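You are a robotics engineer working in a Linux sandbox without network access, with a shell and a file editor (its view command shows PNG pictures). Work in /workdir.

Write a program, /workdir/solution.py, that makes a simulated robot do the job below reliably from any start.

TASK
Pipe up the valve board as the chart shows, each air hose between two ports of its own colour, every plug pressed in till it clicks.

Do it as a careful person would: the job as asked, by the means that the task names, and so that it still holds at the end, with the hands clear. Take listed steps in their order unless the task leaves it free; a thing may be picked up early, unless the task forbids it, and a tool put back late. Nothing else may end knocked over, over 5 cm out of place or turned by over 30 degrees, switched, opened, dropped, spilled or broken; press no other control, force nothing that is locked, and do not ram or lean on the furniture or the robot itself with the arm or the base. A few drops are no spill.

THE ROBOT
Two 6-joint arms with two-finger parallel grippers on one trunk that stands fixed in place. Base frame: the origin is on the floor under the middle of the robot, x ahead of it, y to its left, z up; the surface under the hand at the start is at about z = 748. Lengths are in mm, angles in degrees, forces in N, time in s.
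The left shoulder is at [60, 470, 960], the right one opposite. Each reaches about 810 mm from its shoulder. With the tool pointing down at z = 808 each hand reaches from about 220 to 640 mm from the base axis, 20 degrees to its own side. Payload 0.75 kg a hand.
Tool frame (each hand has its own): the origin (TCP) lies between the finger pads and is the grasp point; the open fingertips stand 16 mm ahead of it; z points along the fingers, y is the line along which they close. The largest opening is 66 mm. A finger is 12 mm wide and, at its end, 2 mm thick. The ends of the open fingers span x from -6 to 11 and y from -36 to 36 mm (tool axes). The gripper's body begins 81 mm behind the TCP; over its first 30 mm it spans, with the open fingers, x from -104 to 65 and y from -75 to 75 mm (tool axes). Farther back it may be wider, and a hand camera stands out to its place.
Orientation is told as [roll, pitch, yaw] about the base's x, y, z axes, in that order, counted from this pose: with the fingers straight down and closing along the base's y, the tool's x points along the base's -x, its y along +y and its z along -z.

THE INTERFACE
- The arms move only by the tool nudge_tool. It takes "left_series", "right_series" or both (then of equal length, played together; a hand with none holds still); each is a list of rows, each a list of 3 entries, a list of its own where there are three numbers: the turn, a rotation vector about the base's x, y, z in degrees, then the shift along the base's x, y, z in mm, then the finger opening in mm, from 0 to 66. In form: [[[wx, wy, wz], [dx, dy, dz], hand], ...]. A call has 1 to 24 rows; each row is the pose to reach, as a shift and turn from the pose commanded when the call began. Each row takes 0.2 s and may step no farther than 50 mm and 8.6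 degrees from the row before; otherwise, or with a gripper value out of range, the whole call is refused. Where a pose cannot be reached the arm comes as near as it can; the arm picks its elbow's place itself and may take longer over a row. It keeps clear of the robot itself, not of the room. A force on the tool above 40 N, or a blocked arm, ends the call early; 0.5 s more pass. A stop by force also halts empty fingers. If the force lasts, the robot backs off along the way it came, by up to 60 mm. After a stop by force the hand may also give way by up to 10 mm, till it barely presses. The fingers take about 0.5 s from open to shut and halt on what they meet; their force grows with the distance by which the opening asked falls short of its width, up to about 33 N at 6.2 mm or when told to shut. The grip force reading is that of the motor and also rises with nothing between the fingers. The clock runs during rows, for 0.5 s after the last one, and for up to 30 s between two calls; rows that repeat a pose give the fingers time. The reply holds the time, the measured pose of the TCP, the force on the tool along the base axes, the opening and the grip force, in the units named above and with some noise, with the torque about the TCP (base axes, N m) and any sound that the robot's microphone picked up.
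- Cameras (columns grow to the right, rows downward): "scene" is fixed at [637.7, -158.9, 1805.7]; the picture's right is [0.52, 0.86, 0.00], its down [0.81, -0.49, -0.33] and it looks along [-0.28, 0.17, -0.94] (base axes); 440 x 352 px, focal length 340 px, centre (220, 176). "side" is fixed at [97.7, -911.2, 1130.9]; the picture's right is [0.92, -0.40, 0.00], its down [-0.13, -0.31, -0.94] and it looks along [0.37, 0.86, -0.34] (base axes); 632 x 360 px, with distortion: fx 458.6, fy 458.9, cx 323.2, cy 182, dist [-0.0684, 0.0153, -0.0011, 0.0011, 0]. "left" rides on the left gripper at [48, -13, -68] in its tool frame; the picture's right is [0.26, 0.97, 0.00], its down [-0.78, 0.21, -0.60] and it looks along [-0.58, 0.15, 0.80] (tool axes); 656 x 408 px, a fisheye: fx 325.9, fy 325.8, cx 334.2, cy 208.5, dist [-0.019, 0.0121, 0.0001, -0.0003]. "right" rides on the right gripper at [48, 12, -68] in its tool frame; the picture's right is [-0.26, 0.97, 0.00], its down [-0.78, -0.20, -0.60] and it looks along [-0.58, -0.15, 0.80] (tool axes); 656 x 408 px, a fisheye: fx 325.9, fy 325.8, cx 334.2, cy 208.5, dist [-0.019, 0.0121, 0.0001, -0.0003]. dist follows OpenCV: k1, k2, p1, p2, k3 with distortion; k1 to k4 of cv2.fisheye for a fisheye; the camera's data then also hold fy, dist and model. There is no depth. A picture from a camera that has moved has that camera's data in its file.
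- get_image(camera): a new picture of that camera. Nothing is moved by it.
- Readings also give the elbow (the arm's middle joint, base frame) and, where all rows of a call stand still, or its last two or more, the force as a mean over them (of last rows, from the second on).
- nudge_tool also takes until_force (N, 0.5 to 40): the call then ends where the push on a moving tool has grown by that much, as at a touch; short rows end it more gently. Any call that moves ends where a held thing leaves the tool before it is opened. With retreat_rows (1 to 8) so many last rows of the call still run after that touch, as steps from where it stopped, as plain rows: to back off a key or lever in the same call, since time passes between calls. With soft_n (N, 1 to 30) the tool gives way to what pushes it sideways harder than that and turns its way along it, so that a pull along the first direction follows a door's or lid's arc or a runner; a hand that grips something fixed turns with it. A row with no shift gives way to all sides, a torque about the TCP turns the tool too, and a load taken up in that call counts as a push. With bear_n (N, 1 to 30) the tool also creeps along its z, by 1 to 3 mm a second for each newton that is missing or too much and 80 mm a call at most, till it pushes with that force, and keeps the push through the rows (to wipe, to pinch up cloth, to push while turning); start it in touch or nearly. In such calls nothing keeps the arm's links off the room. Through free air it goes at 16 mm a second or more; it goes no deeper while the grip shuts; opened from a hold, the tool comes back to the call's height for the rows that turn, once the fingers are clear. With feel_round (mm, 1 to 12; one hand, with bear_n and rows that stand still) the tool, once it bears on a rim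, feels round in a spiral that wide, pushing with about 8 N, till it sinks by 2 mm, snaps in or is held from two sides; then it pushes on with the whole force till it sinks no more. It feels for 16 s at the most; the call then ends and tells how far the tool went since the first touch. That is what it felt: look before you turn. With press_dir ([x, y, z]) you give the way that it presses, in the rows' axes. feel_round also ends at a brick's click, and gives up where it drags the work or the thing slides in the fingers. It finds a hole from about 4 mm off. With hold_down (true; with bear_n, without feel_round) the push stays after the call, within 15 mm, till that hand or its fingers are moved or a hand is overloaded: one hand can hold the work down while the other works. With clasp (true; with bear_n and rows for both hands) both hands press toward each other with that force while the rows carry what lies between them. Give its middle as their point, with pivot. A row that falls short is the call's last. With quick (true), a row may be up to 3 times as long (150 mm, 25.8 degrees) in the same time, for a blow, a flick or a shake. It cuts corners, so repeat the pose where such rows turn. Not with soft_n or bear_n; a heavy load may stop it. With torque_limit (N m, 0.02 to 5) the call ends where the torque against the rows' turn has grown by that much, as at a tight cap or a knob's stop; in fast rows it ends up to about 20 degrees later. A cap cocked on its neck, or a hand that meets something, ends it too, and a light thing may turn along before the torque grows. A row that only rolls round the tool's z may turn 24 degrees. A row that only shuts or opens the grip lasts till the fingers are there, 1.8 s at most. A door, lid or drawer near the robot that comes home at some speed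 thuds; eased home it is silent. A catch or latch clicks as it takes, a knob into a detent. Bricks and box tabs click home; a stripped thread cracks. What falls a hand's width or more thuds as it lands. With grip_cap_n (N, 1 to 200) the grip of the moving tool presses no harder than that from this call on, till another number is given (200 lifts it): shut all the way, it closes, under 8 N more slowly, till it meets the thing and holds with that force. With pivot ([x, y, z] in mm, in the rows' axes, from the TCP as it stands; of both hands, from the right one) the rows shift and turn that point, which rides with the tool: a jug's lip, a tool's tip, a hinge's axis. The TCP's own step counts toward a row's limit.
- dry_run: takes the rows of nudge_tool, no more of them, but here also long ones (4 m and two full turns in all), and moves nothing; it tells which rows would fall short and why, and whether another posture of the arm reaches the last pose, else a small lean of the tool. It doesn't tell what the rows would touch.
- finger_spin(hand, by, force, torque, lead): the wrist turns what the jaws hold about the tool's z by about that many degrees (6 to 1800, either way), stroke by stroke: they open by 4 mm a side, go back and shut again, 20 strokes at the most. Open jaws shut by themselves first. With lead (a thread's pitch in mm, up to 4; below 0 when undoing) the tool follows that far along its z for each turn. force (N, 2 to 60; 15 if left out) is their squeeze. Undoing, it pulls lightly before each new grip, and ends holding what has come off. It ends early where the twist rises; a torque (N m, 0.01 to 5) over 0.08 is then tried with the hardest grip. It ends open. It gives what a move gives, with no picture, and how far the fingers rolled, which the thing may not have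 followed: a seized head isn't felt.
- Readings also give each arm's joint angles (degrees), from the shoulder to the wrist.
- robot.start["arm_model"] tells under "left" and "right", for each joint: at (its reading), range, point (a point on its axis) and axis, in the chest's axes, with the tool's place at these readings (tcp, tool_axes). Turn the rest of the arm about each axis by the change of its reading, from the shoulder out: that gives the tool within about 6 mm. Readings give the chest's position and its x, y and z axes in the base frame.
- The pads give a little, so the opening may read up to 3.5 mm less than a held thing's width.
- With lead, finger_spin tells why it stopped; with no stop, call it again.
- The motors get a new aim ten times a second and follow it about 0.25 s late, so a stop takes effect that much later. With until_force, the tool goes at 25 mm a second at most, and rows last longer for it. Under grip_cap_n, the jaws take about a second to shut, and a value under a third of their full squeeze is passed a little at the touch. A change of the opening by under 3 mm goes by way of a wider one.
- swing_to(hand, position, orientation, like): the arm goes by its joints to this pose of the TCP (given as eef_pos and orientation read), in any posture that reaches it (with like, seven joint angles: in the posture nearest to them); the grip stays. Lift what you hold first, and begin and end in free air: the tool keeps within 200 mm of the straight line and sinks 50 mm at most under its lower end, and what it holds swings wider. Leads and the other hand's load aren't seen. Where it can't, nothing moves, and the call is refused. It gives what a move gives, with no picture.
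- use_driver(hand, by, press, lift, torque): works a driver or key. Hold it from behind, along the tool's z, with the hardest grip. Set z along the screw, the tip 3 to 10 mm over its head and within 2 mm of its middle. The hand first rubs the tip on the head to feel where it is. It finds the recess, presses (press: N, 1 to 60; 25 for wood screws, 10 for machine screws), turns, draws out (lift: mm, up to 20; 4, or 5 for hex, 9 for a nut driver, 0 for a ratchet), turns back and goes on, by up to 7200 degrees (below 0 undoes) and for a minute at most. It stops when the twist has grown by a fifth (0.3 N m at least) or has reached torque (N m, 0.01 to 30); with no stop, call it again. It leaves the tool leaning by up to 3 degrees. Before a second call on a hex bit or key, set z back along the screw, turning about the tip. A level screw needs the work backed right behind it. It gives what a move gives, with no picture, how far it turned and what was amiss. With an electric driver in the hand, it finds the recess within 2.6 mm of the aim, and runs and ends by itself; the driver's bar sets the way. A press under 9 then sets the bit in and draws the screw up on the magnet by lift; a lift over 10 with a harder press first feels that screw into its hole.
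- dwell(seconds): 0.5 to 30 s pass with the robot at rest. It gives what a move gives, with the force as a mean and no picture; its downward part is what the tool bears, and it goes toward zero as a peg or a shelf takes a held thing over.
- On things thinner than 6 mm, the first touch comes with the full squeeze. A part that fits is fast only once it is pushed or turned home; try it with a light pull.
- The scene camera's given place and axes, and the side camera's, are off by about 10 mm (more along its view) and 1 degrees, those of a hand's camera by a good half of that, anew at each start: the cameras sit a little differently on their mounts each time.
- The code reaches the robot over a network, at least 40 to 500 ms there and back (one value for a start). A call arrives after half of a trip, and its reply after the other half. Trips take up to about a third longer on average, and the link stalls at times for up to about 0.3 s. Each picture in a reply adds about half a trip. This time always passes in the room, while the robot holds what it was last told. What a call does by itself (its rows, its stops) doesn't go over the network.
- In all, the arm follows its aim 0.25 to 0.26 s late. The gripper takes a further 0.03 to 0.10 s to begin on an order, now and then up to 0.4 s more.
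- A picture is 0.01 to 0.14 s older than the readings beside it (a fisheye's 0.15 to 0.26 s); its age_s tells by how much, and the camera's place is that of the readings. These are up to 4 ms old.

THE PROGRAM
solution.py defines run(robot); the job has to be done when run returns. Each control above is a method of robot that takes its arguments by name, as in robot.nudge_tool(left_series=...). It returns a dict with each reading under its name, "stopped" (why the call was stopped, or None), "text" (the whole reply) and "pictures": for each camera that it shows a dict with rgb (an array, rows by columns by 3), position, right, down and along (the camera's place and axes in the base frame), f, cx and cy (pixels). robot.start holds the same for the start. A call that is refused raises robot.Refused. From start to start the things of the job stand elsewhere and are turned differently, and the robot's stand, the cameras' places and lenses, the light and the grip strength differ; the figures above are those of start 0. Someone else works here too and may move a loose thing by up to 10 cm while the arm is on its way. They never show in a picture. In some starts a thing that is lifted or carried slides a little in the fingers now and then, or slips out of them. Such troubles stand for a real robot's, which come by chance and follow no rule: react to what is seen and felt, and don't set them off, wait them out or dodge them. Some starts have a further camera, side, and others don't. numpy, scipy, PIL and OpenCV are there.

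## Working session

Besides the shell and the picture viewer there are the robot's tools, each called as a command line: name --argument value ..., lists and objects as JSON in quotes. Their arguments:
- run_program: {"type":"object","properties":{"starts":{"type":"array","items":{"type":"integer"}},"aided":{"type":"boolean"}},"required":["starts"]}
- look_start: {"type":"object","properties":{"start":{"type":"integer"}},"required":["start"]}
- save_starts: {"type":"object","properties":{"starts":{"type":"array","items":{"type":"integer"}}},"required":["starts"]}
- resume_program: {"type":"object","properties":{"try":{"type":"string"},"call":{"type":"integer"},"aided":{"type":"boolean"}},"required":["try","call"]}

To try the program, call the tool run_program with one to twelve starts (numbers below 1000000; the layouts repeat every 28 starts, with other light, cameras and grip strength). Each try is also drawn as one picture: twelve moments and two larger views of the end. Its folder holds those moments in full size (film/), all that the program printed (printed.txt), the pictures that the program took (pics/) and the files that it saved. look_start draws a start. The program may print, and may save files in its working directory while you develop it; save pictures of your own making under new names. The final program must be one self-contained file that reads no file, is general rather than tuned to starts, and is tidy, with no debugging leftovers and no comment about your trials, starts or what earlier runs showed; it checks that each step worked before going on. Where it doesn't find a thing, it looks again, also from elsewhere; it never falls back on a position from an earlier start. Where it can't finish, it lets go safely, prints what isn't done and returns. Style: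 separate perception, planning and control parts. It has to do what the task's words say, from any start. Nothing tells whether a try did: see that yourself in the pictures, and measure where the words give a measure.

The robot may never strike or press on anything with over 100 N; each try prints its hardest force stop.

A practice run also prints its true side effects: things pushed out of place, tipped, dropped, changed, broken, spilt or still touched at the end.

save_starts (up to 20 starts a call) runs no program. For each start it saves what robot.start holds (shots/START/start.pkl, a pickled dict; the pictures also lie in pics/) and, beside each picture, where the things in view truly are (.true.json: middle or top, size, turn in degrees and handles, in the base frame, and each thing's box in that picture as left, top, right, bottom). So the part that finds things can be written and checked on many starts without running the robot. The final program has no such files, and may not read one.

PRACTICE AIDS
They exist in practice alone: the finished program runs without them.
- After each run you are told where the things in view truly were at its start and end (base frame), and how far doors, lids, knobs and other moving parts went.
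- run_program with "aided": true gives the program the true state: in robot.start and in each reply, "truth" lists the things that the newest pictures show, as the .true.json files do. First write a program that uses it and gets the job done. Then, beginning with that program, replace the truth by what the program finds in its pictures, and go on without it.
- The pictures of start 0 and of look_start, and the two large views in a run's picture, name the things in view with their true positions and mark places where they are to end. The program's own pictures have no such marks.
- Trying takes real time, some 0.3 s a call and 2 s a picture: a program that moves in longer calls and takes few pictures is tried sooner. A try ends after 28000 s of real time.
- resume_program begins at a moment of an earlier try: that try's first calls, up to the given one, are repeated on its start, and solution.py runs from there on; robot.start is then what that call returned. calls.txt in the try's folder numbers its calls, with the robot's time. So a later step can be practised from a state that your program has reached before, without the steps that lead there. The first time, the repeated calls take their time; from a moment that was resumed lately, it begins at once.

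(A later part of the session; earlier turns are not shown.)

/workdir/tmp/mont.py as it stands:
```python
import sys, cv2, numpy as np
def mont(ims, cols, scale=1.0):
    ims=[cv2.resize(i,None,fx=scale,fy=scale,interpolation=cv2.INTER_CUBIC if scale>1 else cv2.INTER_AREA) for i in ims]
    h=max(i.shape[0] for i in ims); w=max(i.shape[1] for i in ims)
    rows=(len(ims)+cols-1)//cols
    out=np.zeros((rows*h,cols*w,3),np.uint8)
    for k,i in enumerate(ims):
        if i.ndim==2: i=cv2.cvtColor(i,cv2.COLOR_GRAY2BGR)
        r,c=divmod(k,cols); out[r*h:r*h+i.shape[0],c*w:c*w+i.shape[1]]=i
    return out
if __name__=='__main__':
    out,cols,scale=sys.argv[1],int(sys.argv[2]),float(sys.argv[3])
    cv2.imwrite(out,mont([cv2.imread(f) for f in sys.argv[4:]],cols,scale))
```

View /workdir/tmp/a.png

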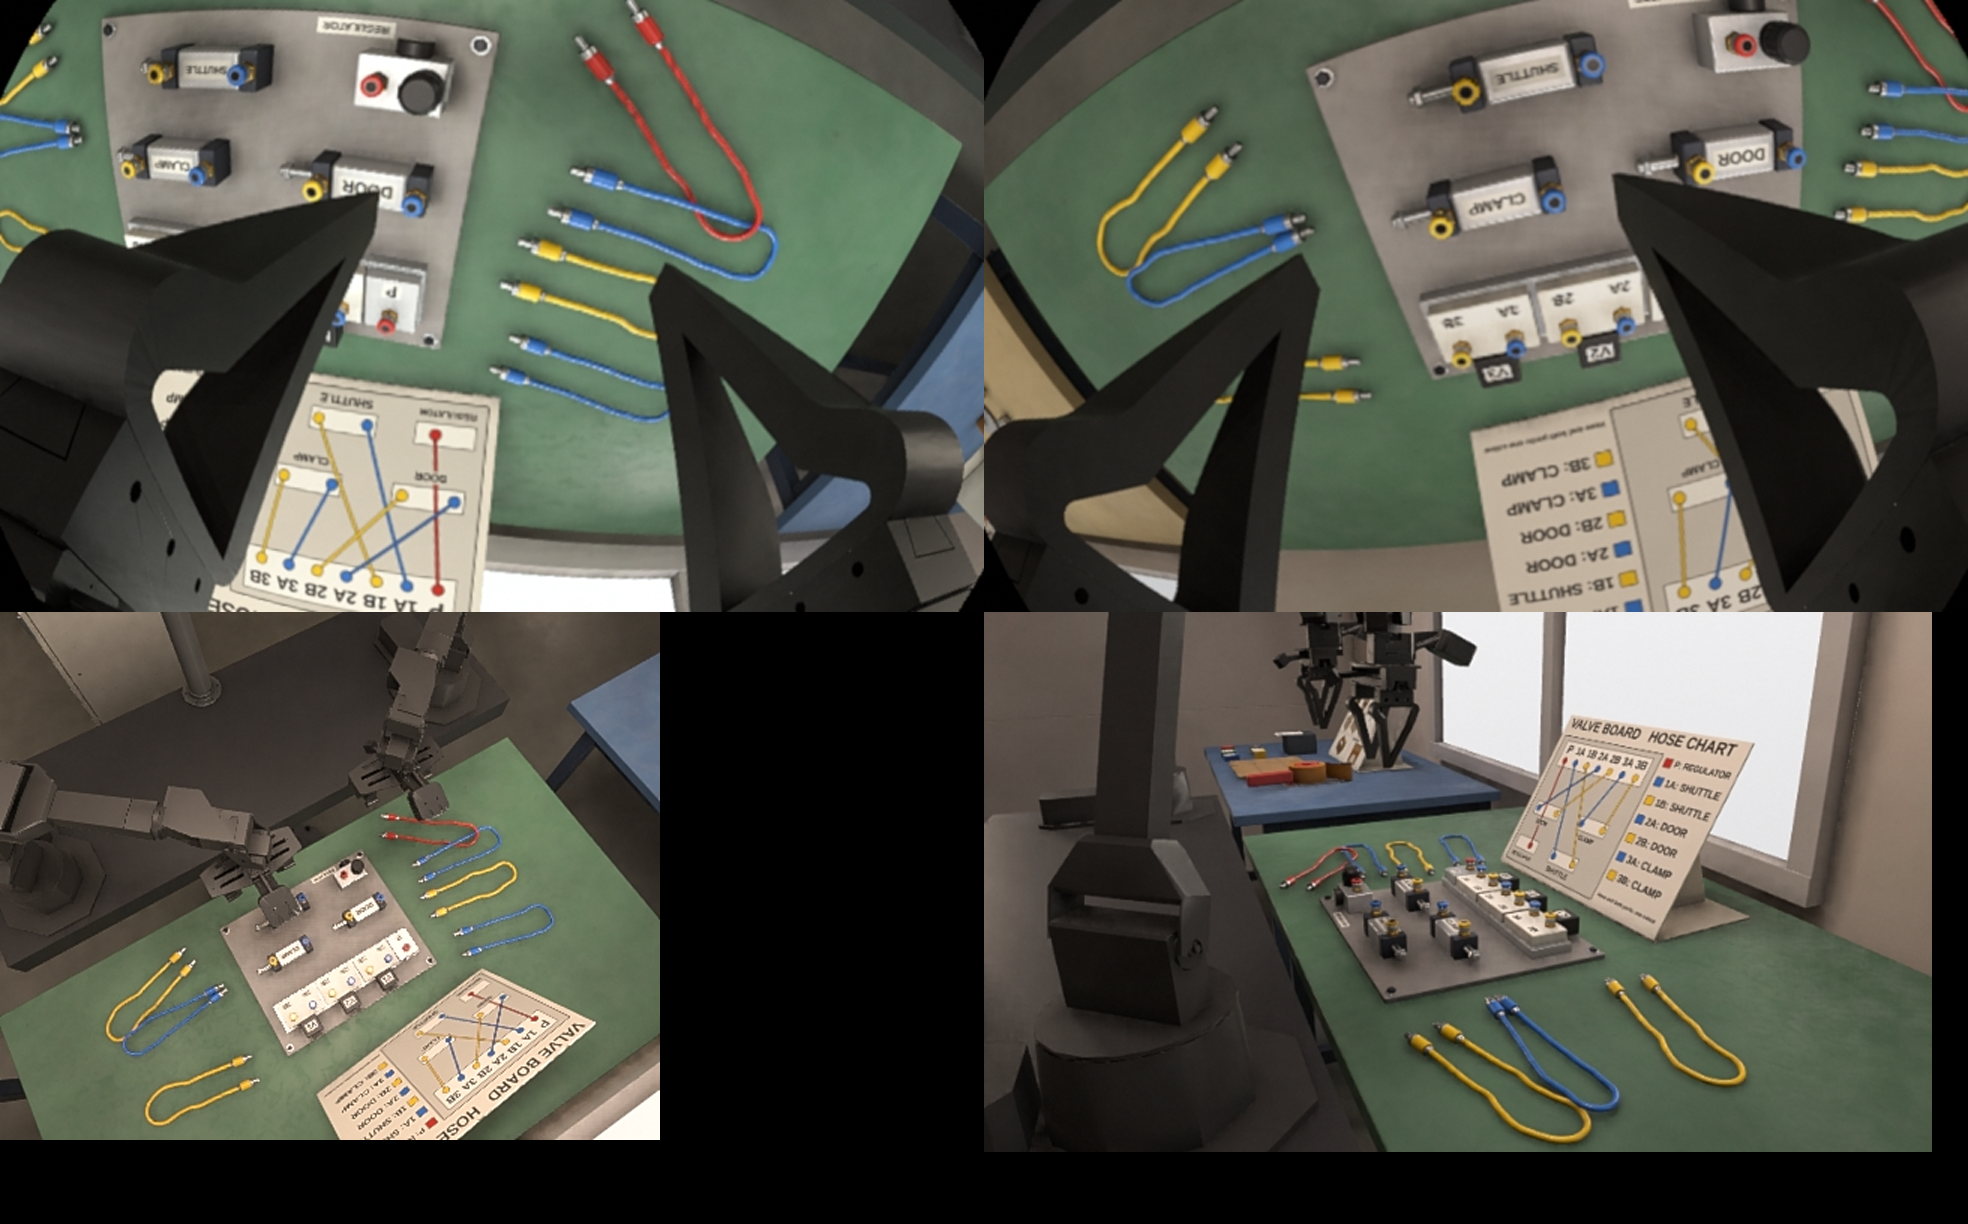

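View /workdir/tmp/b.png

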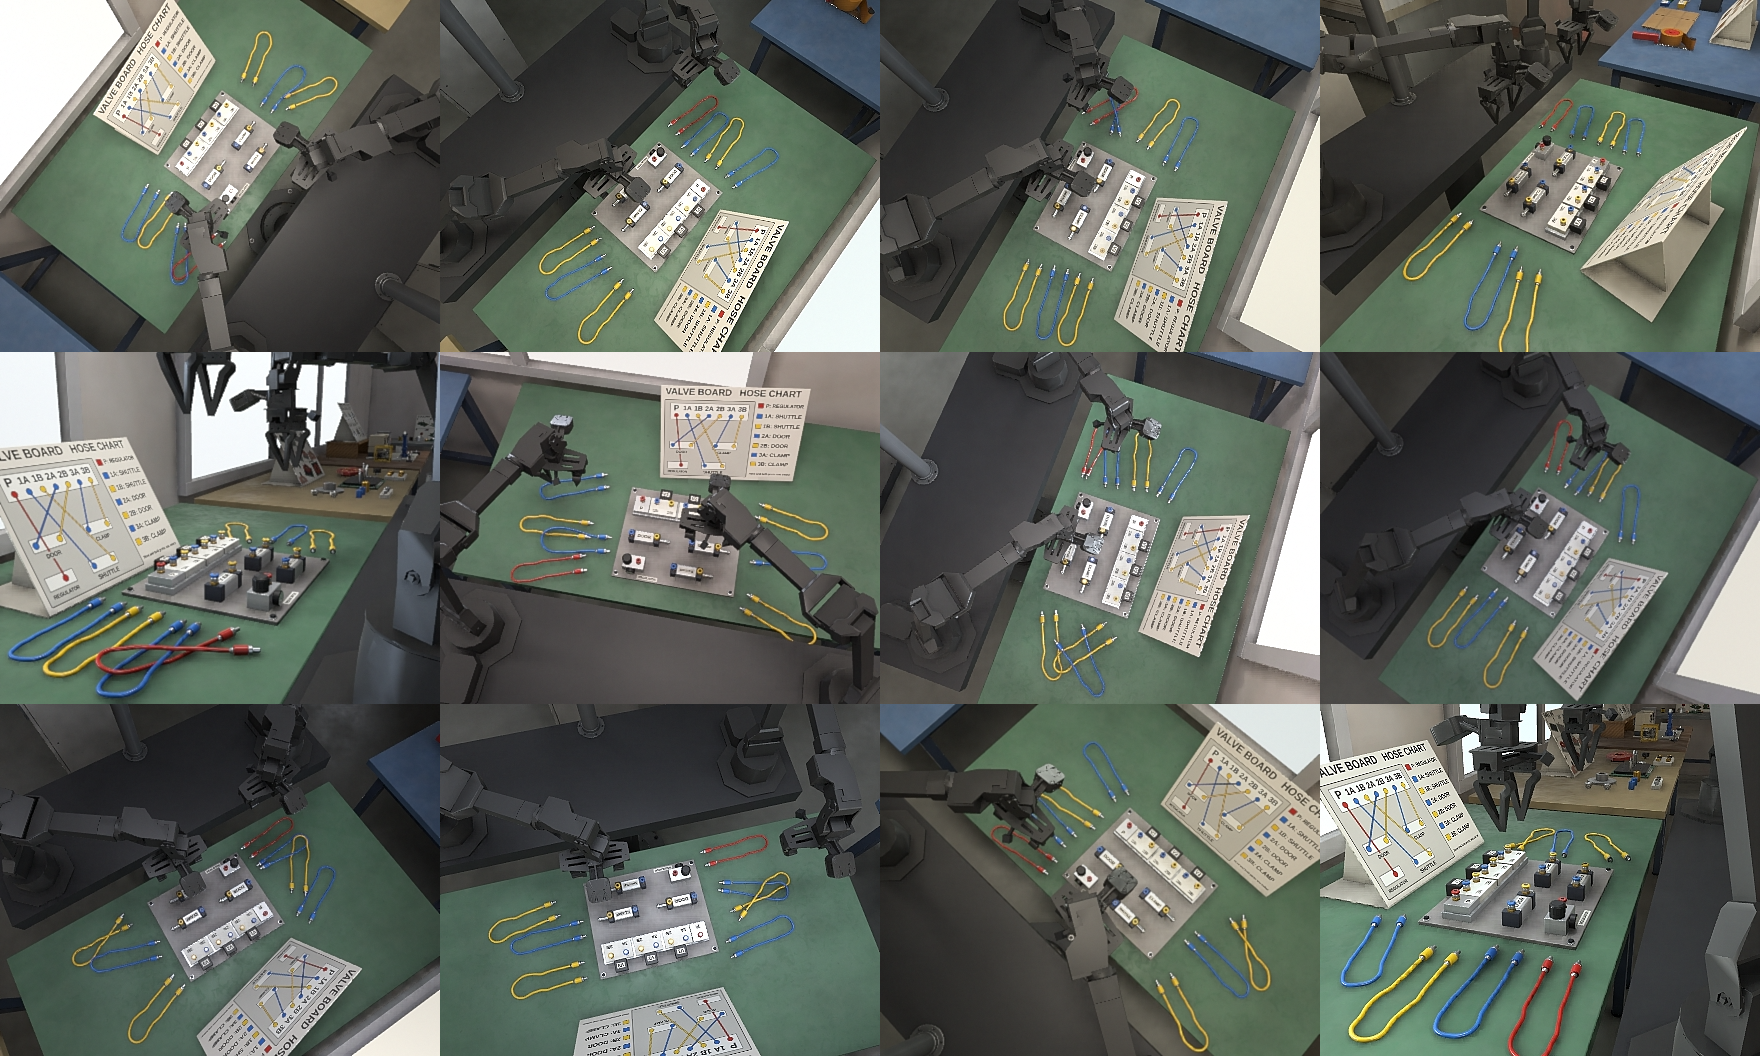

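```bash
cd /workdir; python3 tmp/mont.py tmp/a.png 4 0.78 shots/{0,1,2,3,4,5,6,7,8,9,10,11,12,13}/pics/000_side.png
python3 tmp/mont.py tmp/b.png 4 0.78 shots/{14,15,16,17,18,19,20,21,22,23,24,25,26,27}/pics/000_side.png
python3 - <<'E'
import json,glob,collections
names=collections.Counter()
for f in glob.glob('shots/*/pics/*.true.json'):
    for t in json.load(open(f))['things']: names[t['name']]+=1
print(names)
import pickle
for s in range(28):
    d=pickle.load(open(f'shots/{s}/start.pkl','rb'))
    print(s,d['left_eef_pos'],d['right_eef_pos'],d['chest position'],d['left_orientation'],d['right_orientation'],list(d['pictures']), d['pictures']['left']['rgb'].shape, d['pictures']['left']['f'],d['pictures']['scene']['position'])
E
```

```text
Counter({'blue hose plug': 448, 'yellow hose plug': 448, 'blue air hose': 336, 'red hose plug': 224, 'yellow air hose': 224, 'red air hose': 112})
0 [319.9, 152.3, 1029.5] [333.8, -118.0, 1012.1] [0.0, -0.1, 960.2] [0.5, 0.3, -0.1] [-0.6, 0.4, 0.0] ['scene', 'right', 'left', 'side'] (408, 656, 3) 325.9 [ 637.7 -158.9 1805.7]
1 [380.1, 173.7, 977.5] [271.4, -103.1, 1066.2] [-0.1, 0.1, 959.9] [0.4, 0.4, 0.0] [-0.8, 0.2, 0.1] ['scene', 'right', 'left', 'side'] (408, 656, 3) 325.9 [ 387.8  100.5 1841.2]
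2 [332.3, 326.0, 1073.9] [353.6, -20.5, 1010.3] [-0.0, -0.4, 960.1] [0.2, 0.4, 0.0] [-0.7, 0.5, 0.1] ['scene', 'right', 'left', 'side'] (408, 656, 3) 325.9 [ 597.1 -112.1 1809.5]
3 [317.5, 157.3, 1054.6] [343.4, -85.2, 1042.7] [0.1, -0.2, 960.1] [0.5, 0.3, 0.0] [-0.7, 0.5, 0.1] ['scene', 'right', 'left', 'side'] (408, 656, 3) 325.9 [ 532.  -192.2 1827.1]
4 [366.5, 202.5, 1042.0] [334.7, -115.8, 1023.6] [-0.2, -0.1, 959.9] [0.5, 0.5, -0.1] [-0.5, 0.4, 0.1] ['scene', 'right', 'left', 'side'] (408, 656, 3) 325.9 [ 774.1 -688.3 1503.2]
5 [376.6, 273.0, 1081.2] [351.5, -39.5, 974.8] [-0.1, 0.0, 960.0] [0.3, 0.4, 0.0] [-0.7, 0.4, 0.0] ['scene', 'right', 'left', 'side'] (408, 656, 3) 325.9 [  77.7  847.4 1073.2]
6 [447.0, 316.1, 1003.1] [344.4, -82.8, 1013.5] [0.2, 0.1, 960.1] [0.2, 0.6, -0.1] [-0.6, 0.4, 0.1] ['scene', 'right', 'left', 'side'] (408, 656, 3) 325.9 [-113.7  -41.2 2077.4]
7 [380.6, 233.8, 1059.1] [341.3, -92.3, 1015.8] [0.2, -0.2, 960.0] [0.3, 0.6, 0.0] [-0.6, 0.4, 0.1] ['scene', 'right', 'left', 'side'] (408, 656, 3) 325.9 [ 512.7 -257.  2181.2]
8 [415.7, 250.8, 1019.7] [351.5, -40.8, 1003.0] [-0.1, -0.1, 960.2] [0.4, 0.7, -0.1] [-0.7, 0.5, 0.0] ['scene', 'right', 'left', 'side'] (408, 656, 3) 325.9 [ 599.6 -267.3 2163. ]
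9 [307.7, 175.4, 1068.4] [339.5, -98.9, 1013.2] [-0.1, -0.1, 960.1] [0.4, 0.4, 0.0] [-0.5, 0.4, 0.1] ['scene', 'right', 'left', 'side'] (408, 656, 3) 325.9 [ 639.8 -161.9 1782.8]
10 [415.6, 430.4, 1035.3] [349.6, -51.2, 1003.3] [0.1, 0.0, 960.0] [0.2, 0.5, -0.1] [-0.6, 0.7, 0.2] ['scene', 'right', 'left', 'side'] (408, 656, 3) 325.9 [ 639.7   29.9 1817.7]
11 [330.0, 128.0, 1047.1] [271.9, -100.9, 1067.0] [-0.0, 0.1, 960.0] [0.6, 0.5, 0.0] [-0.7, 0.3, 0.0] ['scene', 'right', 'left', 'side'] (408, 656, 3) 325.9 [ 249.9 -178.1 1843.9]
12 [383.6, 166.4, 976.8] [339.2, -102.2, 1017.7] [-0.1, 0.1, 960.0] [0.5, 0.5, -0.1] [-0.5, 0.4, 0.0] ['scene', 'right', 'left', 'side'] (408, 656, 3) 325.9 [ 135.6  811.7 1167.6]
13 [367.8, 200.4, 1024.7] [336.1, -110.3, 976.7] [0.2, -0.0, 960.0] [0.5, 0.5, 0.1] [-0.5, 0.4, 0.1] ['scene', 'right', 'left', 'side'] (408, 656, 3) 325.9 [ 594.5 -141.4 1844.9]
14 [363.9, 205.9, 1014.1] [342.3, -89.7, 1033.2] [-0.1, -0.1, 960.0] [0.4, 0.4, 0.0] [-0.7, 0.4, 0.0] ['scene', 'right', 'left', 'side'] (408, 656, 3) 325.9 [ 758.1 -249.9 2095.8]
15 [318.7, 154.3, 1054.9] [328.2, -132.3, 998.4] [-0.2, 0.0, 959.8] [0.5, 0.5, -0.1] [-0.5, 0.4, 0.1] ['scene', 'right', 'left', 'side'] (408, 656, 3) 325.9 [  75.4  797.5 1197.4]
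16 [359.7, 214.4, 1038.6] [342.2, -90.1, 976.0] [-0.0, -0.0, 960.1] [0.5, 0.4, 0.0] [-0.7, 0.3, 0.0] ['scene', 'right', 'left', 'side'] (408, 656, 3) 325.9 [ 557.8 -195.2 1828.9]
17 [354.3, 223.0, 1057.4] [349.4, -53.2, 975.9] [0.0, -0.0, 960.0] [0.4, 0.5, -0.1] [-0.6, 0.5, 0.1] ['scene', 'right', 'left', 'side'] (408, 656, 3) 325.9 [ 211.  -260.1 1803.3]
18 [320.1, 151.4, 1060.0] [344.8, -79.0, 1031.1] [0.2, -0.1, 960.1] [0.5, 0.4, 0.0] [-0.7, 0.5, 0.1] ['scene', 'right', 'left', 'side'] (408, 656, 3) 325.9 [ 322.6  334.8 1805.2]
19 [362.1, 209.9, 1040.5] [335.5, -113.4, 1051.2] [-0.2, -0.2, 960.1] [0.4, 0.5, 0.0] [-0.6, 0.4, 0.1] ['scene', 'right', 'left', 'side'] (408, 656, 3) 325.9 [ 229.8    8.2 1858.9]
20 [260.0, 128.4, 1089.6] [347.0, -68.7, 975.8] [0.1, -0.0, 960.0] [0.4, 0.3, 0.0] [-0.6, 0.4, 0.2] ['scene', 'right', 'left', 'side'] (408, 656, 3) 325.9 [ 593.2 -109.1 2196.5]
21 [437.0, 375.0, 1043.1] [289.5, -19.0, 1044.3] [-0.0, 0.2, 959.8] [0.2, 0.6, -0.1] [-0.6, 0.3, 0.1] ['scene', 'right', 'left', 'side'] (408, 656, 3) 325.9 [ 190.2  -39.3 1866.6]
22 [369.2, 196.2, 1002.3] [348.7, -61.3, 1030.0] [0.2, -0.1, 960.0] [0.4, 0.6, 0.0] [-0.7, 0.5, 0.1] ['scene', 'right', 'left', 'side'] (408, 656, 3) 325.9 [ 692.6  -97.4 1776.6]
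23 [439.3, 294.9, 1029.3] [351.9, -33.7, 974.3] [0.2, -0.0, 960.0] [0.4, 0.5, 0.0] [-0.7, 0.5, 0.1] ['scene', 'right', 'left', 'side'] (408, 656, 3) 325.9 [ -74.1  134.9 2127.5]
24 [327.1, 136.3, 1003.3] [391.8, -145.7, 976.3] [0.2, -0.0, 960.0] [0.6, 0.4, -0.1] [-0.5, 0.5, 0.1] ['scene', 'right', 'left', 'side'] (408, 656, 3) 325.9 [  43.1 -190.2 1792.1]
25 [321.2, 149.7, 1065.1] [322.7, -146.0, 1043.0] [0.1, 0.1, 960.1] [0.6, 0.5, 0.0] [-0.4, 0.3, 0.1] ['scene', 'right', 'left', 'side'] (408, 656, 3) 325.9 [ 123.3  771.5 1146.7]
26 [448.9, 390.0, 1064.2] [349.8, -56.0, 1017.5] [0.0, -0.1, 960.1] [0.2, 0.6, 0.0] [-0.6, 0.5, 0.1] ['scene', 'right', 'left', 'side'] (408, 656, 3) 325.9 [ 336.4 -149.5 1823.6]
27 [304.1, 181.5, 1096.8] [389.0, -154.0, 975.9] [0.1, 0.1, 960.1] [0.4, 0.4, 0.0] [-0.4, 0.5, 0.1] ['scene', 'right', 'left', 'side'] (408, 656, 3) 325.9 [ -91.3 -286.5 2108. ]
```

View /workdir/tmp/a.png

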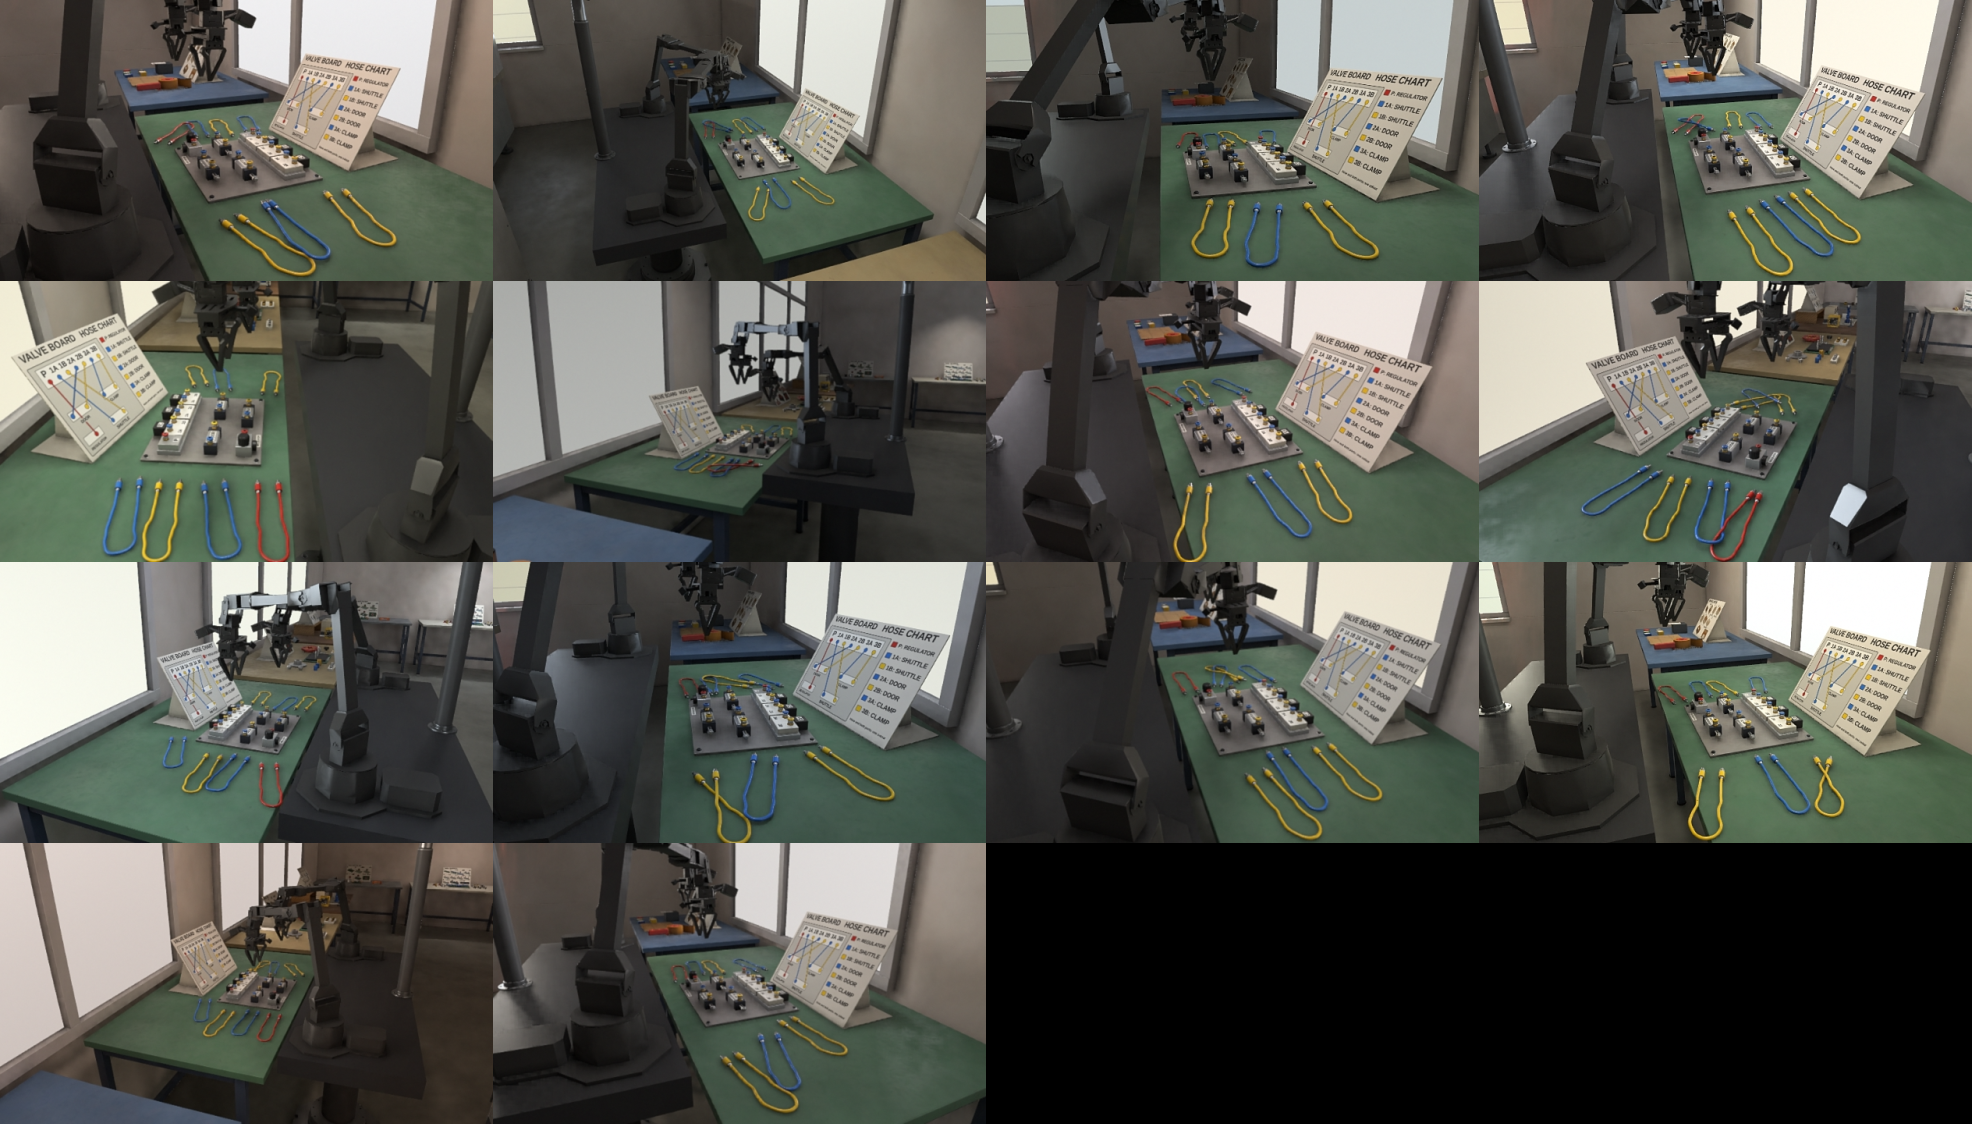

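View /workdir/tmp/b.png

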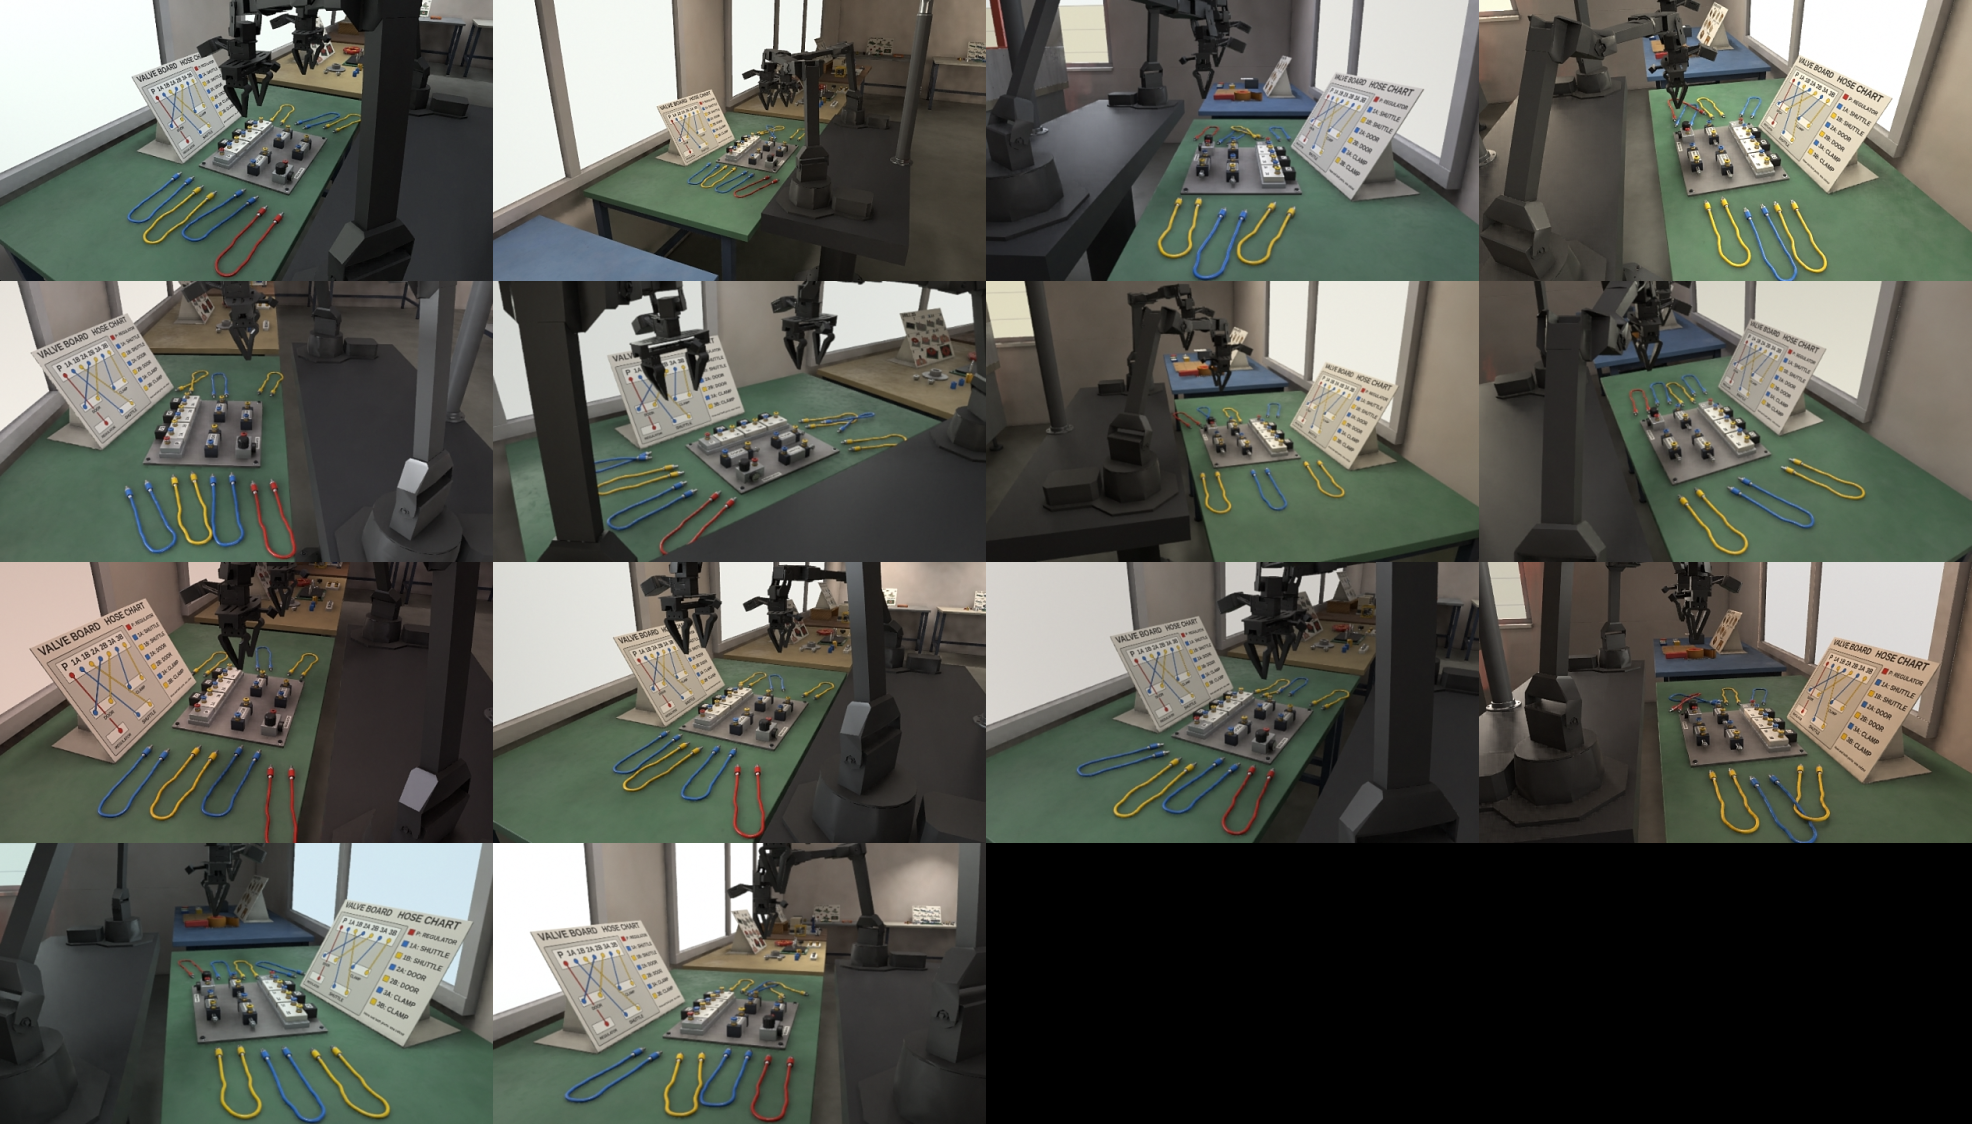

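```bash
cd /workdir; mkdir -p dev; cat > dev/base.py <<'E'
import numpy as np, cv2, pickle, time
from scipy.spatial.transform import Rotation as Rot
R0=np.diag([-1.,1,-1])
def rpy2R(o): return Rot.from_euler('xyz',o,degrees=True).as_matrix()@R0
def R2rpy(R): return Rot.from_matrix(R@R0).as_euler('xyz',degrees=True)
def rv(v): return Rot.from_rotvec(np.array(v,float),degrees=True).as_matrix()
def torv(R): return Rot.from_matrix(R).as_rotvec(degrees=True)
LOG=[]
class Arm:
    def __init__(s,robot,side):
        s.r=robot; s.side=side; s.last=robot.start
        s.p=np.array(robot.start[side+'_eef_pos']); s.R=rpy2R(robot.start[side+'_orientation']); s.w=robot.start[side+'_width']; s.w=min(66,s.w)
    def meas(s): return np.array(s.last[s.side+'_eef_pos']), rpy2R(s.last[s.side+'_orientation'])
    def go(s,p=None,R=None,w=None,step=40,astep=8,hold=0,**kw):
        p=s.p if p is None else np.array(p,float); R=s.R if R is None else R; w=s.w if w is None else w
        d=p-s.p; a=torv(R@s.R.T)
        n=int(max(1,np.ceil(np.linalg.norm(d)/step),np.ceil(np.linalg.norm(a)/astep)))
        m=24-hold
        while n>m:
            f=m/n; s.go(s.p+d*f*0.999,rv(a*f*0.999)@s.R,w,step,astep)
            d=p-s.p; a=torv(R@s.R.T)
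            n=int(max(1,np.ceil(np.linalg.norm(d)/step),np.ceil(np.linalg.norm(a)/astep)))
        rows=[[list(a*k/n),list(d*k/n),float(w)] for k in range(1,n+1)]
        rows+= [rows[-1]]*hold
        t=time.time()
        s.last=s.r.nudge_tool(**{s.side+'_series':rows},**kw)
        s.p,s.R,s.w=p,R,w
        mp,mR=s.meas(); L=s.last
        print(s.side,'t',L['time_s'],'wall %.1f'%(time.time()-t),'cmd',p.round(1),'err',(mp-p).round(1),torv(mR@R.T).round(1),'F',L[s.side+'_contact_force'],'w',L[s.side+'_width'],L[s.side+'_finger_force'],'q',L[s.side+'_joint angles'],'stop',L['stopped'],list(L['pictures']))
        return L
def snap(robot,cam,tag=''):
    t=time.time(); r=robot.get_image(camera=cam); LOG.append((tag,cam,r)); print('pic',len(LOG)-1,cam,tag,'wall %.1f'%(time.time()-t)); return r
def dump(): pickle.dump(LOG,open('log.pkl','wb'))
E
cat dev/base.py > solution.py; cat >> solution.py <<'E'
def run(robot):
    L=Arm(robot,'left'); Rr=Arm(robot,'right')
    r=Rr.go([330,-330,1030]); print(r['text']); print(list(r))
    r=snap(robot,'right'); print(r['text']); print(list(r))
    # overview with camera straight down
    for p,o in [([400,0,1000],[0,36,0]),([400,50,900],[0,36,0]),([330,60,860],[0,20,0]),([330,-60,860],[0,20,0]),([420,-60,860],[0,20,0]),([450,60,860],[0,20,0]),([520,60,830],[0,0,0]),([520,-40,830],[0,0,0]),
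                ([440,60,900],[0,0,-90]),([440,0,860],[0,0,-90]),([520,100,850],[0,0,-90]),([360,100,850],[0,0,-90]),([470,200,830],[0,0,0]),([470,195,780],[0,0,0])]:
        L.go(p,rpy2R(o),hold=2); snap(robot,'left',str((p,o)))
    snap(robot,'side'); snap(robot,'scene')
    L.go(w=12,hold=4); snap(robot,'left')
    L.go([470,200,900],w=0,hold=4); snap(robot,'left')
    dump()
E
```

```text
(no output)
```

run_program --starts '[0]' --aided true

```text
start 0: the program ran to its end; ended at 38 s after 36 calls; force stops 0; side effects: none; picture: runs/003_start0/film.png
truly, at the start (base frame, mm): red air hose middle [346.0, 304.0, 746.0]; red hose plug middle [255.0, 225.0, 746.0], turned -39.0 degrees; red hose plug middle [292.0, 197.0, 746.0], turned -37.0 degrees; blue air hose middle [413.0, 336.0, 745.0]; blue hose plug middle [384.0, 223.0, 747.0], turned -10.0 degrees; blue hose plug middle [423.0, 215.0, 746.0], turned -5.0 degrees; yellow air hose middle [347.0, -436.0, 744.0]; yellow hose plug middle [295.0, -327.0, 746.0], turned 16.0 degrees; yellow hose plug middle [330.0, -320.0, 746.0], turned 19.0 degrees; blue air hose middle [409.0, -410.0, 745.0]; blue hose plug middle [398.0, -293.0, 746.0], turned -4.0 degrees; blue hose plug middle [413.0, -292.0, 746.0], turned 6.0 degrees; yellow air hose middle [496.0, 311.0, 744.0]; yellow hose plug middle [457.0, 197.0, 746.0], turned -8.0 degrees; yellow hose plug middle [502.0, 191.0, 746.0], turned -8.0 degrees; blue air hose middle [612.0, 321.0, 744.0]
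truly, at the end (base frame, mm): red air hose middle [346.0, 304.0, 746.0]; red hose plug middle [255.0, 225.0, 746.0], turned -39.0 degrees; red hose plug middle [292.0, 197.0, 746.0], turned -37.0 degrees; blue air hose middle [413.0, 336.0, 745.0]; blue hose plug middle [384.0, 223.0, 747.0], turned -10.0 degrees; blue hose plug middle [423.0, 215.0, 746.0], turned -5.0 degrees; yellow air hose middle [347.0, -436.0, 744.0]; yellow hose plug middle [295.0, -327.0, 746.0], turned 16.0 degrees; yellow hose plug middle [330.0, -320.0, 746.0], turned 19.0 degrees; blue air hose middle [409.0, -410.0, 745.0]; blue hose plug middle [398.0, -293.0, 746.0], turned -4.0 degrees; blue hose plug middle [413.0, -292.0, 746.0], turned 6.0 degrees; yellow air hose middle [496.0, 311.0, 744.0]; yellow hose plug middle [457.0, 197.0, 746.0], turned -8.0 degrees; yellow hose plug middle [502.0, 191.0, 746.0], turned -8.0 degrees; blue air hose middle [612.0, 321.0, 744.0]
 860], [0, 20, 0]) wall 3.4
left t 13.4 wall 3.2 cmd [450.  60. 860.] err [-35.9  66.6  -3.3] [  1.3 -13.4   0.1] F [15.8, -14.5, -2.5] w 66.1 0.1 q [42.7, 38.0, 0.0, 72.4, 3.7, 75.3, 41.8] stop None []
pic 6 left ([450, 60, 860], [0, 20, 0]) wall 2.9
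left t 15.3 wall 3.0 cmd [520.  60. 830.] err [-34.   65.   17.7] [ -0.3 -15.2  -0.1] F [2.4, -2.5, 4.8] w 66.1 0.2 q [42.6, 38.2, 0.0, 75.1, -12.0, 55.8, 48.2] stop None []
pic 7 left ([520, 60, 830], [0, 0, 0]) wall 3.1
left t 17.2 wall 3.3 cmd [520. -40. 830.] err [-34.1  68.4  11.3] [  0.4 -14.9  -0.2] F [-18.4, 23.4, -0.3] w 66.1 0.1 q [49.8, 56.4, 0.0, 41.7, -12.0, 72.8, 52.1] stop None []
pic 8 left ([520, -40, 830], [0, 0, 0]) wall 3.4
left t 20.9 wall 6.8 cmd [440.  60. 900.] err [-35.1  65.1  -0.1] [-14.    2.3   0.1] F [12.0, -11.9, -3.0] w 66.1 0.0 q [40.0, 25.5, 0.0, 86.4, 13.8, 61.6, -55.8] stop None []
pic 9 left ([440, 60, 900], [0, 0, -90]) wall 3.1
left t 22.6 wall 2.8 cmd [440.   0. 860.] err [-36.4  69.2  13.9] [-14.7   1.7  -0. ] F [-11.0, 11.3, 1.3] w 66.1 0.0 q [45.1, 33.6, 0.0, 77.9, 13.2, 59.9, -50.8] stop None []
pic 10 left ([440, 0, 860], [0, 0, -90]) wall 3.7
left t 24.7 wall 3.3 cmd [520. 100. 850.] err [-36.8  65.4  16.2] [-14.9   1.4   0. ] F [-15.8, 8.5, -0.4] w 66.1 0.0 q [30.6, 34.7, 0.0, 77.6, 15.3, 62.1, -66.0] stop None []
pic 11 left ([520, 100, 850], [0, 0, -90]) wall 3.0
left t 26.8 wall 3.5 cmd [360. 100. 850.] err [-35.2  67.7   6.7] [-14.    2.2  -0.1] F [11.1, -8.7, -3.5] w 66.1 0.0 q [43.0, 15.1, 0.0, 112.7, 16.5, 45.4, -58.1] stop None []
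pic 12 left ([360, 100, 850], [0, 0, -90]) wall 3.1
left t 30.5 wall 6.1 cmd [470. 200. 830.] err [-37.4  64.9  14.8] [ -0.5 -14.8  -0.5] F [-10.1, 6.3, 0.8] w 66.1 0.0 q [32.3, 17.7, 0.0, 111.6, -11.8, 38.4, 40.2] stop None []
pic 13 left ([470, 200, 830], [0, 0, 0]) wall 3.4
left t 32.2 wall 2.6 cmd [470. 195. 780.] err [-31.5  65.1  19.1] [ -0.8 -15.3  -0. ] F [3.0, -0.7, 5.8] w 66.1 0.0 q [32.5, 24.5, 0.0, 111.6, -14.5, 31.3, 44.0] stop None []
pic 14 left ([470, 195, 780], [0, 0, 0]) wall 2.8
pic 15 side  wall 2.3
pic 16 scene  wall 1.4
left t 34.9 wall 3.5 cmd [470. 195. 780.] err [-32.4  64.9  17.5] [ -0.7 -15.1   0.1] F [-0.5, 0.6, 4.0] w 12.6 0.1 q [32.5, 24.7, 0.0, 111.7, -14.6, 31.3, 44.2] stop None []
pic 17 left  wall 3.0
left t 37.4 wall 4.3 cmd [470. 200. 900.] err [-39.6  66.4   0.3] [  0.7 -13.2  -0.2] F [-0.2, 0.5, -7.8] w 0.1 22.7 q [32.4, 12.4, 0.0, 106.7, -9.8, 50.5, 37.7] stop None []
pic 18 left  wall 2.9
```

```bash
cd /workdir; ls runs/003_start0 runs/003_start0/pics | head -70; head -c 5500 runs/003_start0/printed.txt; head -20 runs/003_start0/calls.txt
```

```text
runs/003_start0:
calls.txt
film
film.png
log.pkl
pics
printed.txt
solution.py

runs/003_start0/pics:
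000_left.json
000_left.png
000_right.json
000_right.png
000_scene.json
000_scene.png
000_side.json
000_side.png
002_right.json
002_right.png
004_left.json
004_left.png
007_left.json
007_left.png
009_left.json
009_left.png
011_left.json
011_left.png
014_left.json
014_left.png
016_left.json
016_left.png
018_left.json
018_left.png
021_left.json
021_left.png
023_left.json
023_left.png
026_left.json
026_left.png
028_left.json
028_left.png
030_left.json
030_left.png
033_left.json
033_left.png
035_left.json
035_left.png
036_side.json
036_side.png
037_scene.json
037_scene.png
039_left.json
039_left.png
041_left.json
041_left.png
right t 1.9 wall 3.4 cmd [ 330. -330. 1030.] err [4.5 3.6 2.7] [ 0.3  0.3 -0. ] F [10.1, 6.0, 3.0] w 66.0 0.0 q [27.5, -8.6, 0.0, 104.9, 0.1, 84.4, 27.5] stop None []
time_s: 1.9
left_eef_pos: [319.8, 152.3, 1029.5]
left_orientation: [0.5, 0.4, -0.1]
left_contact_force: [0.0, 0.3, -1.1]
left_torque: [-0.13, -0.17, 0.01]
left_width: 66.1
left_finger_force: 0.0
left_joint angles: [50.7, 10.5, 0.0, 82.4, 0.0, 87.8, 50.6]
left_elbow: [131.3, 383.4, 1244.4]
right_eef_pos: [334.5, -326.4, 1032.7]
right_orientation: [-0.3, 0.7, 0.0]
right_contact_force: [10.1, 6.0, 3.0]
right_torque: [0.17, -0.38, -0.01]
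right_width: 66.0
right_finger_force: 0.0
right_joint angles: [27.5, -8.6, 0.0, 104.9, 0.1, 84.4, 27.5]
right_elbow: [74.8, -459.3, 1265.7]
right joints allow a turn about the tool's z of: [140.0, -200.0]
chest position: [0.0, -0.1, 960.2]
chest axes: [[1.0, 0.0, 0.0], [0.0, 1.0, 0.0], [0.0, 0.0, 1.0]]
['stopped', 'text', 'time_s', 'left_eef_pos', 'left_orientation', 'left_contact_force', 'left_torque', 'left_width', 'left_finger_force', 'left_joint angles', 'left_elbow', 'right_eef_pos', 'right_orientation', 'right_contact_force', 'right_torque', 'right_width', 'right_finger_force', 'right_joint angles', 'right_elbow', "right joints allow a turn about the tool's z of", 'chest position', 'chest axes', 'truth', 'pictures']
pic 0 right  wall 3.0
taken
['stopped', 'text', 'taken', 'truth', 'pictures']
left t 3.5 wall 2.8 cmd [ 400.    0. 1000.] err [-32.9  64.6   9.3] [  0.5 -14.9  -0.1] F [-13.2, 14.3, -4.8] w 66.1 0.2 q [47.0, 51.3, 0.0, 20.3, 17.8, 122.2, 54.7] stop None []
pic 1 left ([400, 0, 1000], [0, 36, 0]) wall 3.1
left t 5.5 wall 3.3 cmd [400.  50. 900.] err [-35.4  63.9  -0.3] [  1.1 -13.7  -0.1] F [16.6, -16.3, -0.8] w 66.1 0.1 q [43.4, 38.3, 0.0, 66.0, 14.4, 92.9, 42.2] stop None []
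pic 2 left ([400, 50, 900], [0, 36, 0]) wall 3.9
left t 7.5 wall 3.2 cmd [330.  60. 860.] err [-34.9  67.    3.8] [  1.3 -14.    0.1] F [10.1, -12.1, -3.3] w 66.1 0.0 q [53.6, 23.0, 0.0, 97.1, 4.6, 64.6, 51.7] stop None []
pic 3 left ([330, 60, 860], [0, 20, 0]) wall 3.0
left t 9.4 wall 3.6 cmd [330. -60. 860.] err [-36.7  66.9  13.1] [  0.2 -14.9   0.3] F [-9.5, 18.2, -1.5] w 66.1 0.2 q [61.6, 39.9, 0.0, 65.5, 4.5, 77.2, 60.7] stop None []
pic 4 left ([330, -60, 860], [0, 20, 0]) wall 2.8
left t 11.3 wall 3.3 cmd [420. -60. 860.] err [-35.9  65.   13.7] [  0.2 -14.8   0.3] F [-17.1, 23.0, -2.7] w 66.1 0.1 q [53.7, 54.3, 0.0, 38.5, 4.1, 90.5, 53.9] stop None []
pic 5 left ([420, -60, 860], [0, 20, 0]) wall 3.4
left t 13.4 wall 3.2 cmd [450.  60. 860.] err [-35.9  66.6  -3.3] [  1.3 -13.4   0.1] F [15.8, -14.5, -2.5] w 66.1 0.1 q [42.7, 38.0, 0.0, 72.4, 3.7, 75.3, 41.8] stop None []
pic 6 left ([450, 60, 860], [0, 20, 0]) wall 2.9
left t 15.3 wall 3.0 cmd [520.  60. 830.] err [-34.   65.   17.7] [ -0.3 -15.2  -0.1] F [2.4, -2.5, 4.8] w 66.1 0.2 q [42.6, 38.2, 0.0, 75.1, -12.0, 55.8, 48.2] stop None []
pic 7 left ([520, 60, 830], [0, 0, 0]) wall 3.1
left t 17.2 wall 3.3 cmd [520. -40. 830.] err [-34.1  68.4  11.3] [  0.4 -14.9  -0.2] F [-18.4, 23.4, -0.3] w 66.1 0.1 q [49.8, 56.4, 0.0, 41.7, -12.0, 72.8, 52.1] stop None []
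pic 8 left ([520, -40, 830], [0, 0, 0]) wall 3.4
left t 20.9 wall 6.8 cmd [440.  60. 900.] err [-35.1  65.1  -0.1] [-14.    2.3   0.1] F [12.0, -11.9, -3.0] w 66.1 0.0 q [40.0, 25.5, 0.0, 86.4, 13.8, 61.6, -55.8] stop None []
pic 9 left ([440, 60, 900], [0, 0, -90]) wall 3.1
left t 22.6 wall 2.8 cmd [440.   0. 860.] err [-36.4  69.2  13.9] [-14.7   1.7  -0. ] F [-11.0, 11.3, 1.3] w 66.1 0.0 q [45.1, 33.6, 0.0, 77.9, 13.2, 59.9, -50.8] stop None []
pic 10 left ([440, 0, 860], [0, 0, -90]) wall 3.7
left t 24.7 wall 3.3 cmd [520. 100. 850.] err [-36.8  65.4  16.2] [-14.9   1.4   0. ] F [-15.8, 8.5, -0.4] w 66.1 0.0 q [30.6, 34.7, 0.0, 77.6, 15.3, 62.1, -66.0] stop None []
pic 11 left ([520, 100, 850], [0, 0, -90]) wall 3.0
left t 26.8 wall 3.5 cmd [360. 100. 850.] err [-35.2  67.7   6.7] [-14.    2.2  -0.1] F [11.1, -8.7, -3.5] w 66.1 0.0 q [43.0, 15.1, 0.0, 112.7, 16.5, 45.4, -58.1] stop None []
pic 12 left ([360, 100, 850], [0, 0, -90]) wall 3.1
left t 30.5 wall 6.1 cmd [470. 200. 830.] err [-37.4  64.9  14.8] [ -0.5 -14.8  -0.5] F [-10.1, 6.3, 0.8] w 66.1 0.0 q [32.3, 17.7, 0.0, 111.6, -11.8, 38.4, 40.2] stop None []
pic 13 left ([470, 200, 830], [0, 0, 0]) wall 3.4
left t 32.2 wall 2.6 cmd [470. 195. 780.] err [-31.5  65.1  19.1] [ -0.8 -15.3  -0. ] F [3.0, -0.7, 5.8] w 66.1 0.0 q [32.5, 24.5, 0.0, 111.6, -14.5, 31.3, 44.0] stop None []
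pic 14 left ([470, 195, 780], [0, 0, 0]) wall 2.8
pic 15 side  wall 2.3
pic 16 scene  wall 1.4
left t 34.9 wall 3.5 cmd [470. 195. 780.] err [-32.4  64.9  17.5] [ -0.7 -15.1   0.1] F [-0.5, 0.6, 4.0] w 12.6 0.1 q [32.5, 24.7, 0.0, 111.7, -14.6, 31.3, 44.2] stop None []
pic 17 left  wall 3.0
left t 37.4 wall 4.3 cmd [470. 200. 900.] err [-39.6  66.4   0.3] [  0.7 -13.2  -0.2] F [-0.2, 0.5, -7.8] w 0.1 22.7 q [32.4, 12.4, 0.0, 106.7, -9.8, 50.5, 37.7] stop None []
pic 18 left  wall 2.9
1 1.9 s nudge_tool
2 2.0 s get_image
3 3.5 s nudge_tool
4 3.7 s get_image
5 5.5 s nudge_tool
6 5.7 s get_image
7 7.5 s nudge_tool
8 7.6 s get_image
9 9.4 s nudge_tool
10 9.5 s get_image
11 11.3 s nudge_tool
12 11.4 s get_image
13 13.4 s nudge_tool
14 13.5 s get_image
15 15.3 s nudge_tool
16 15.4 s get_image
17 17.2 s nudge_tool
18 17.3 s get_image
19 20.9 s nudge_tool
20 21.1 s get_image
```

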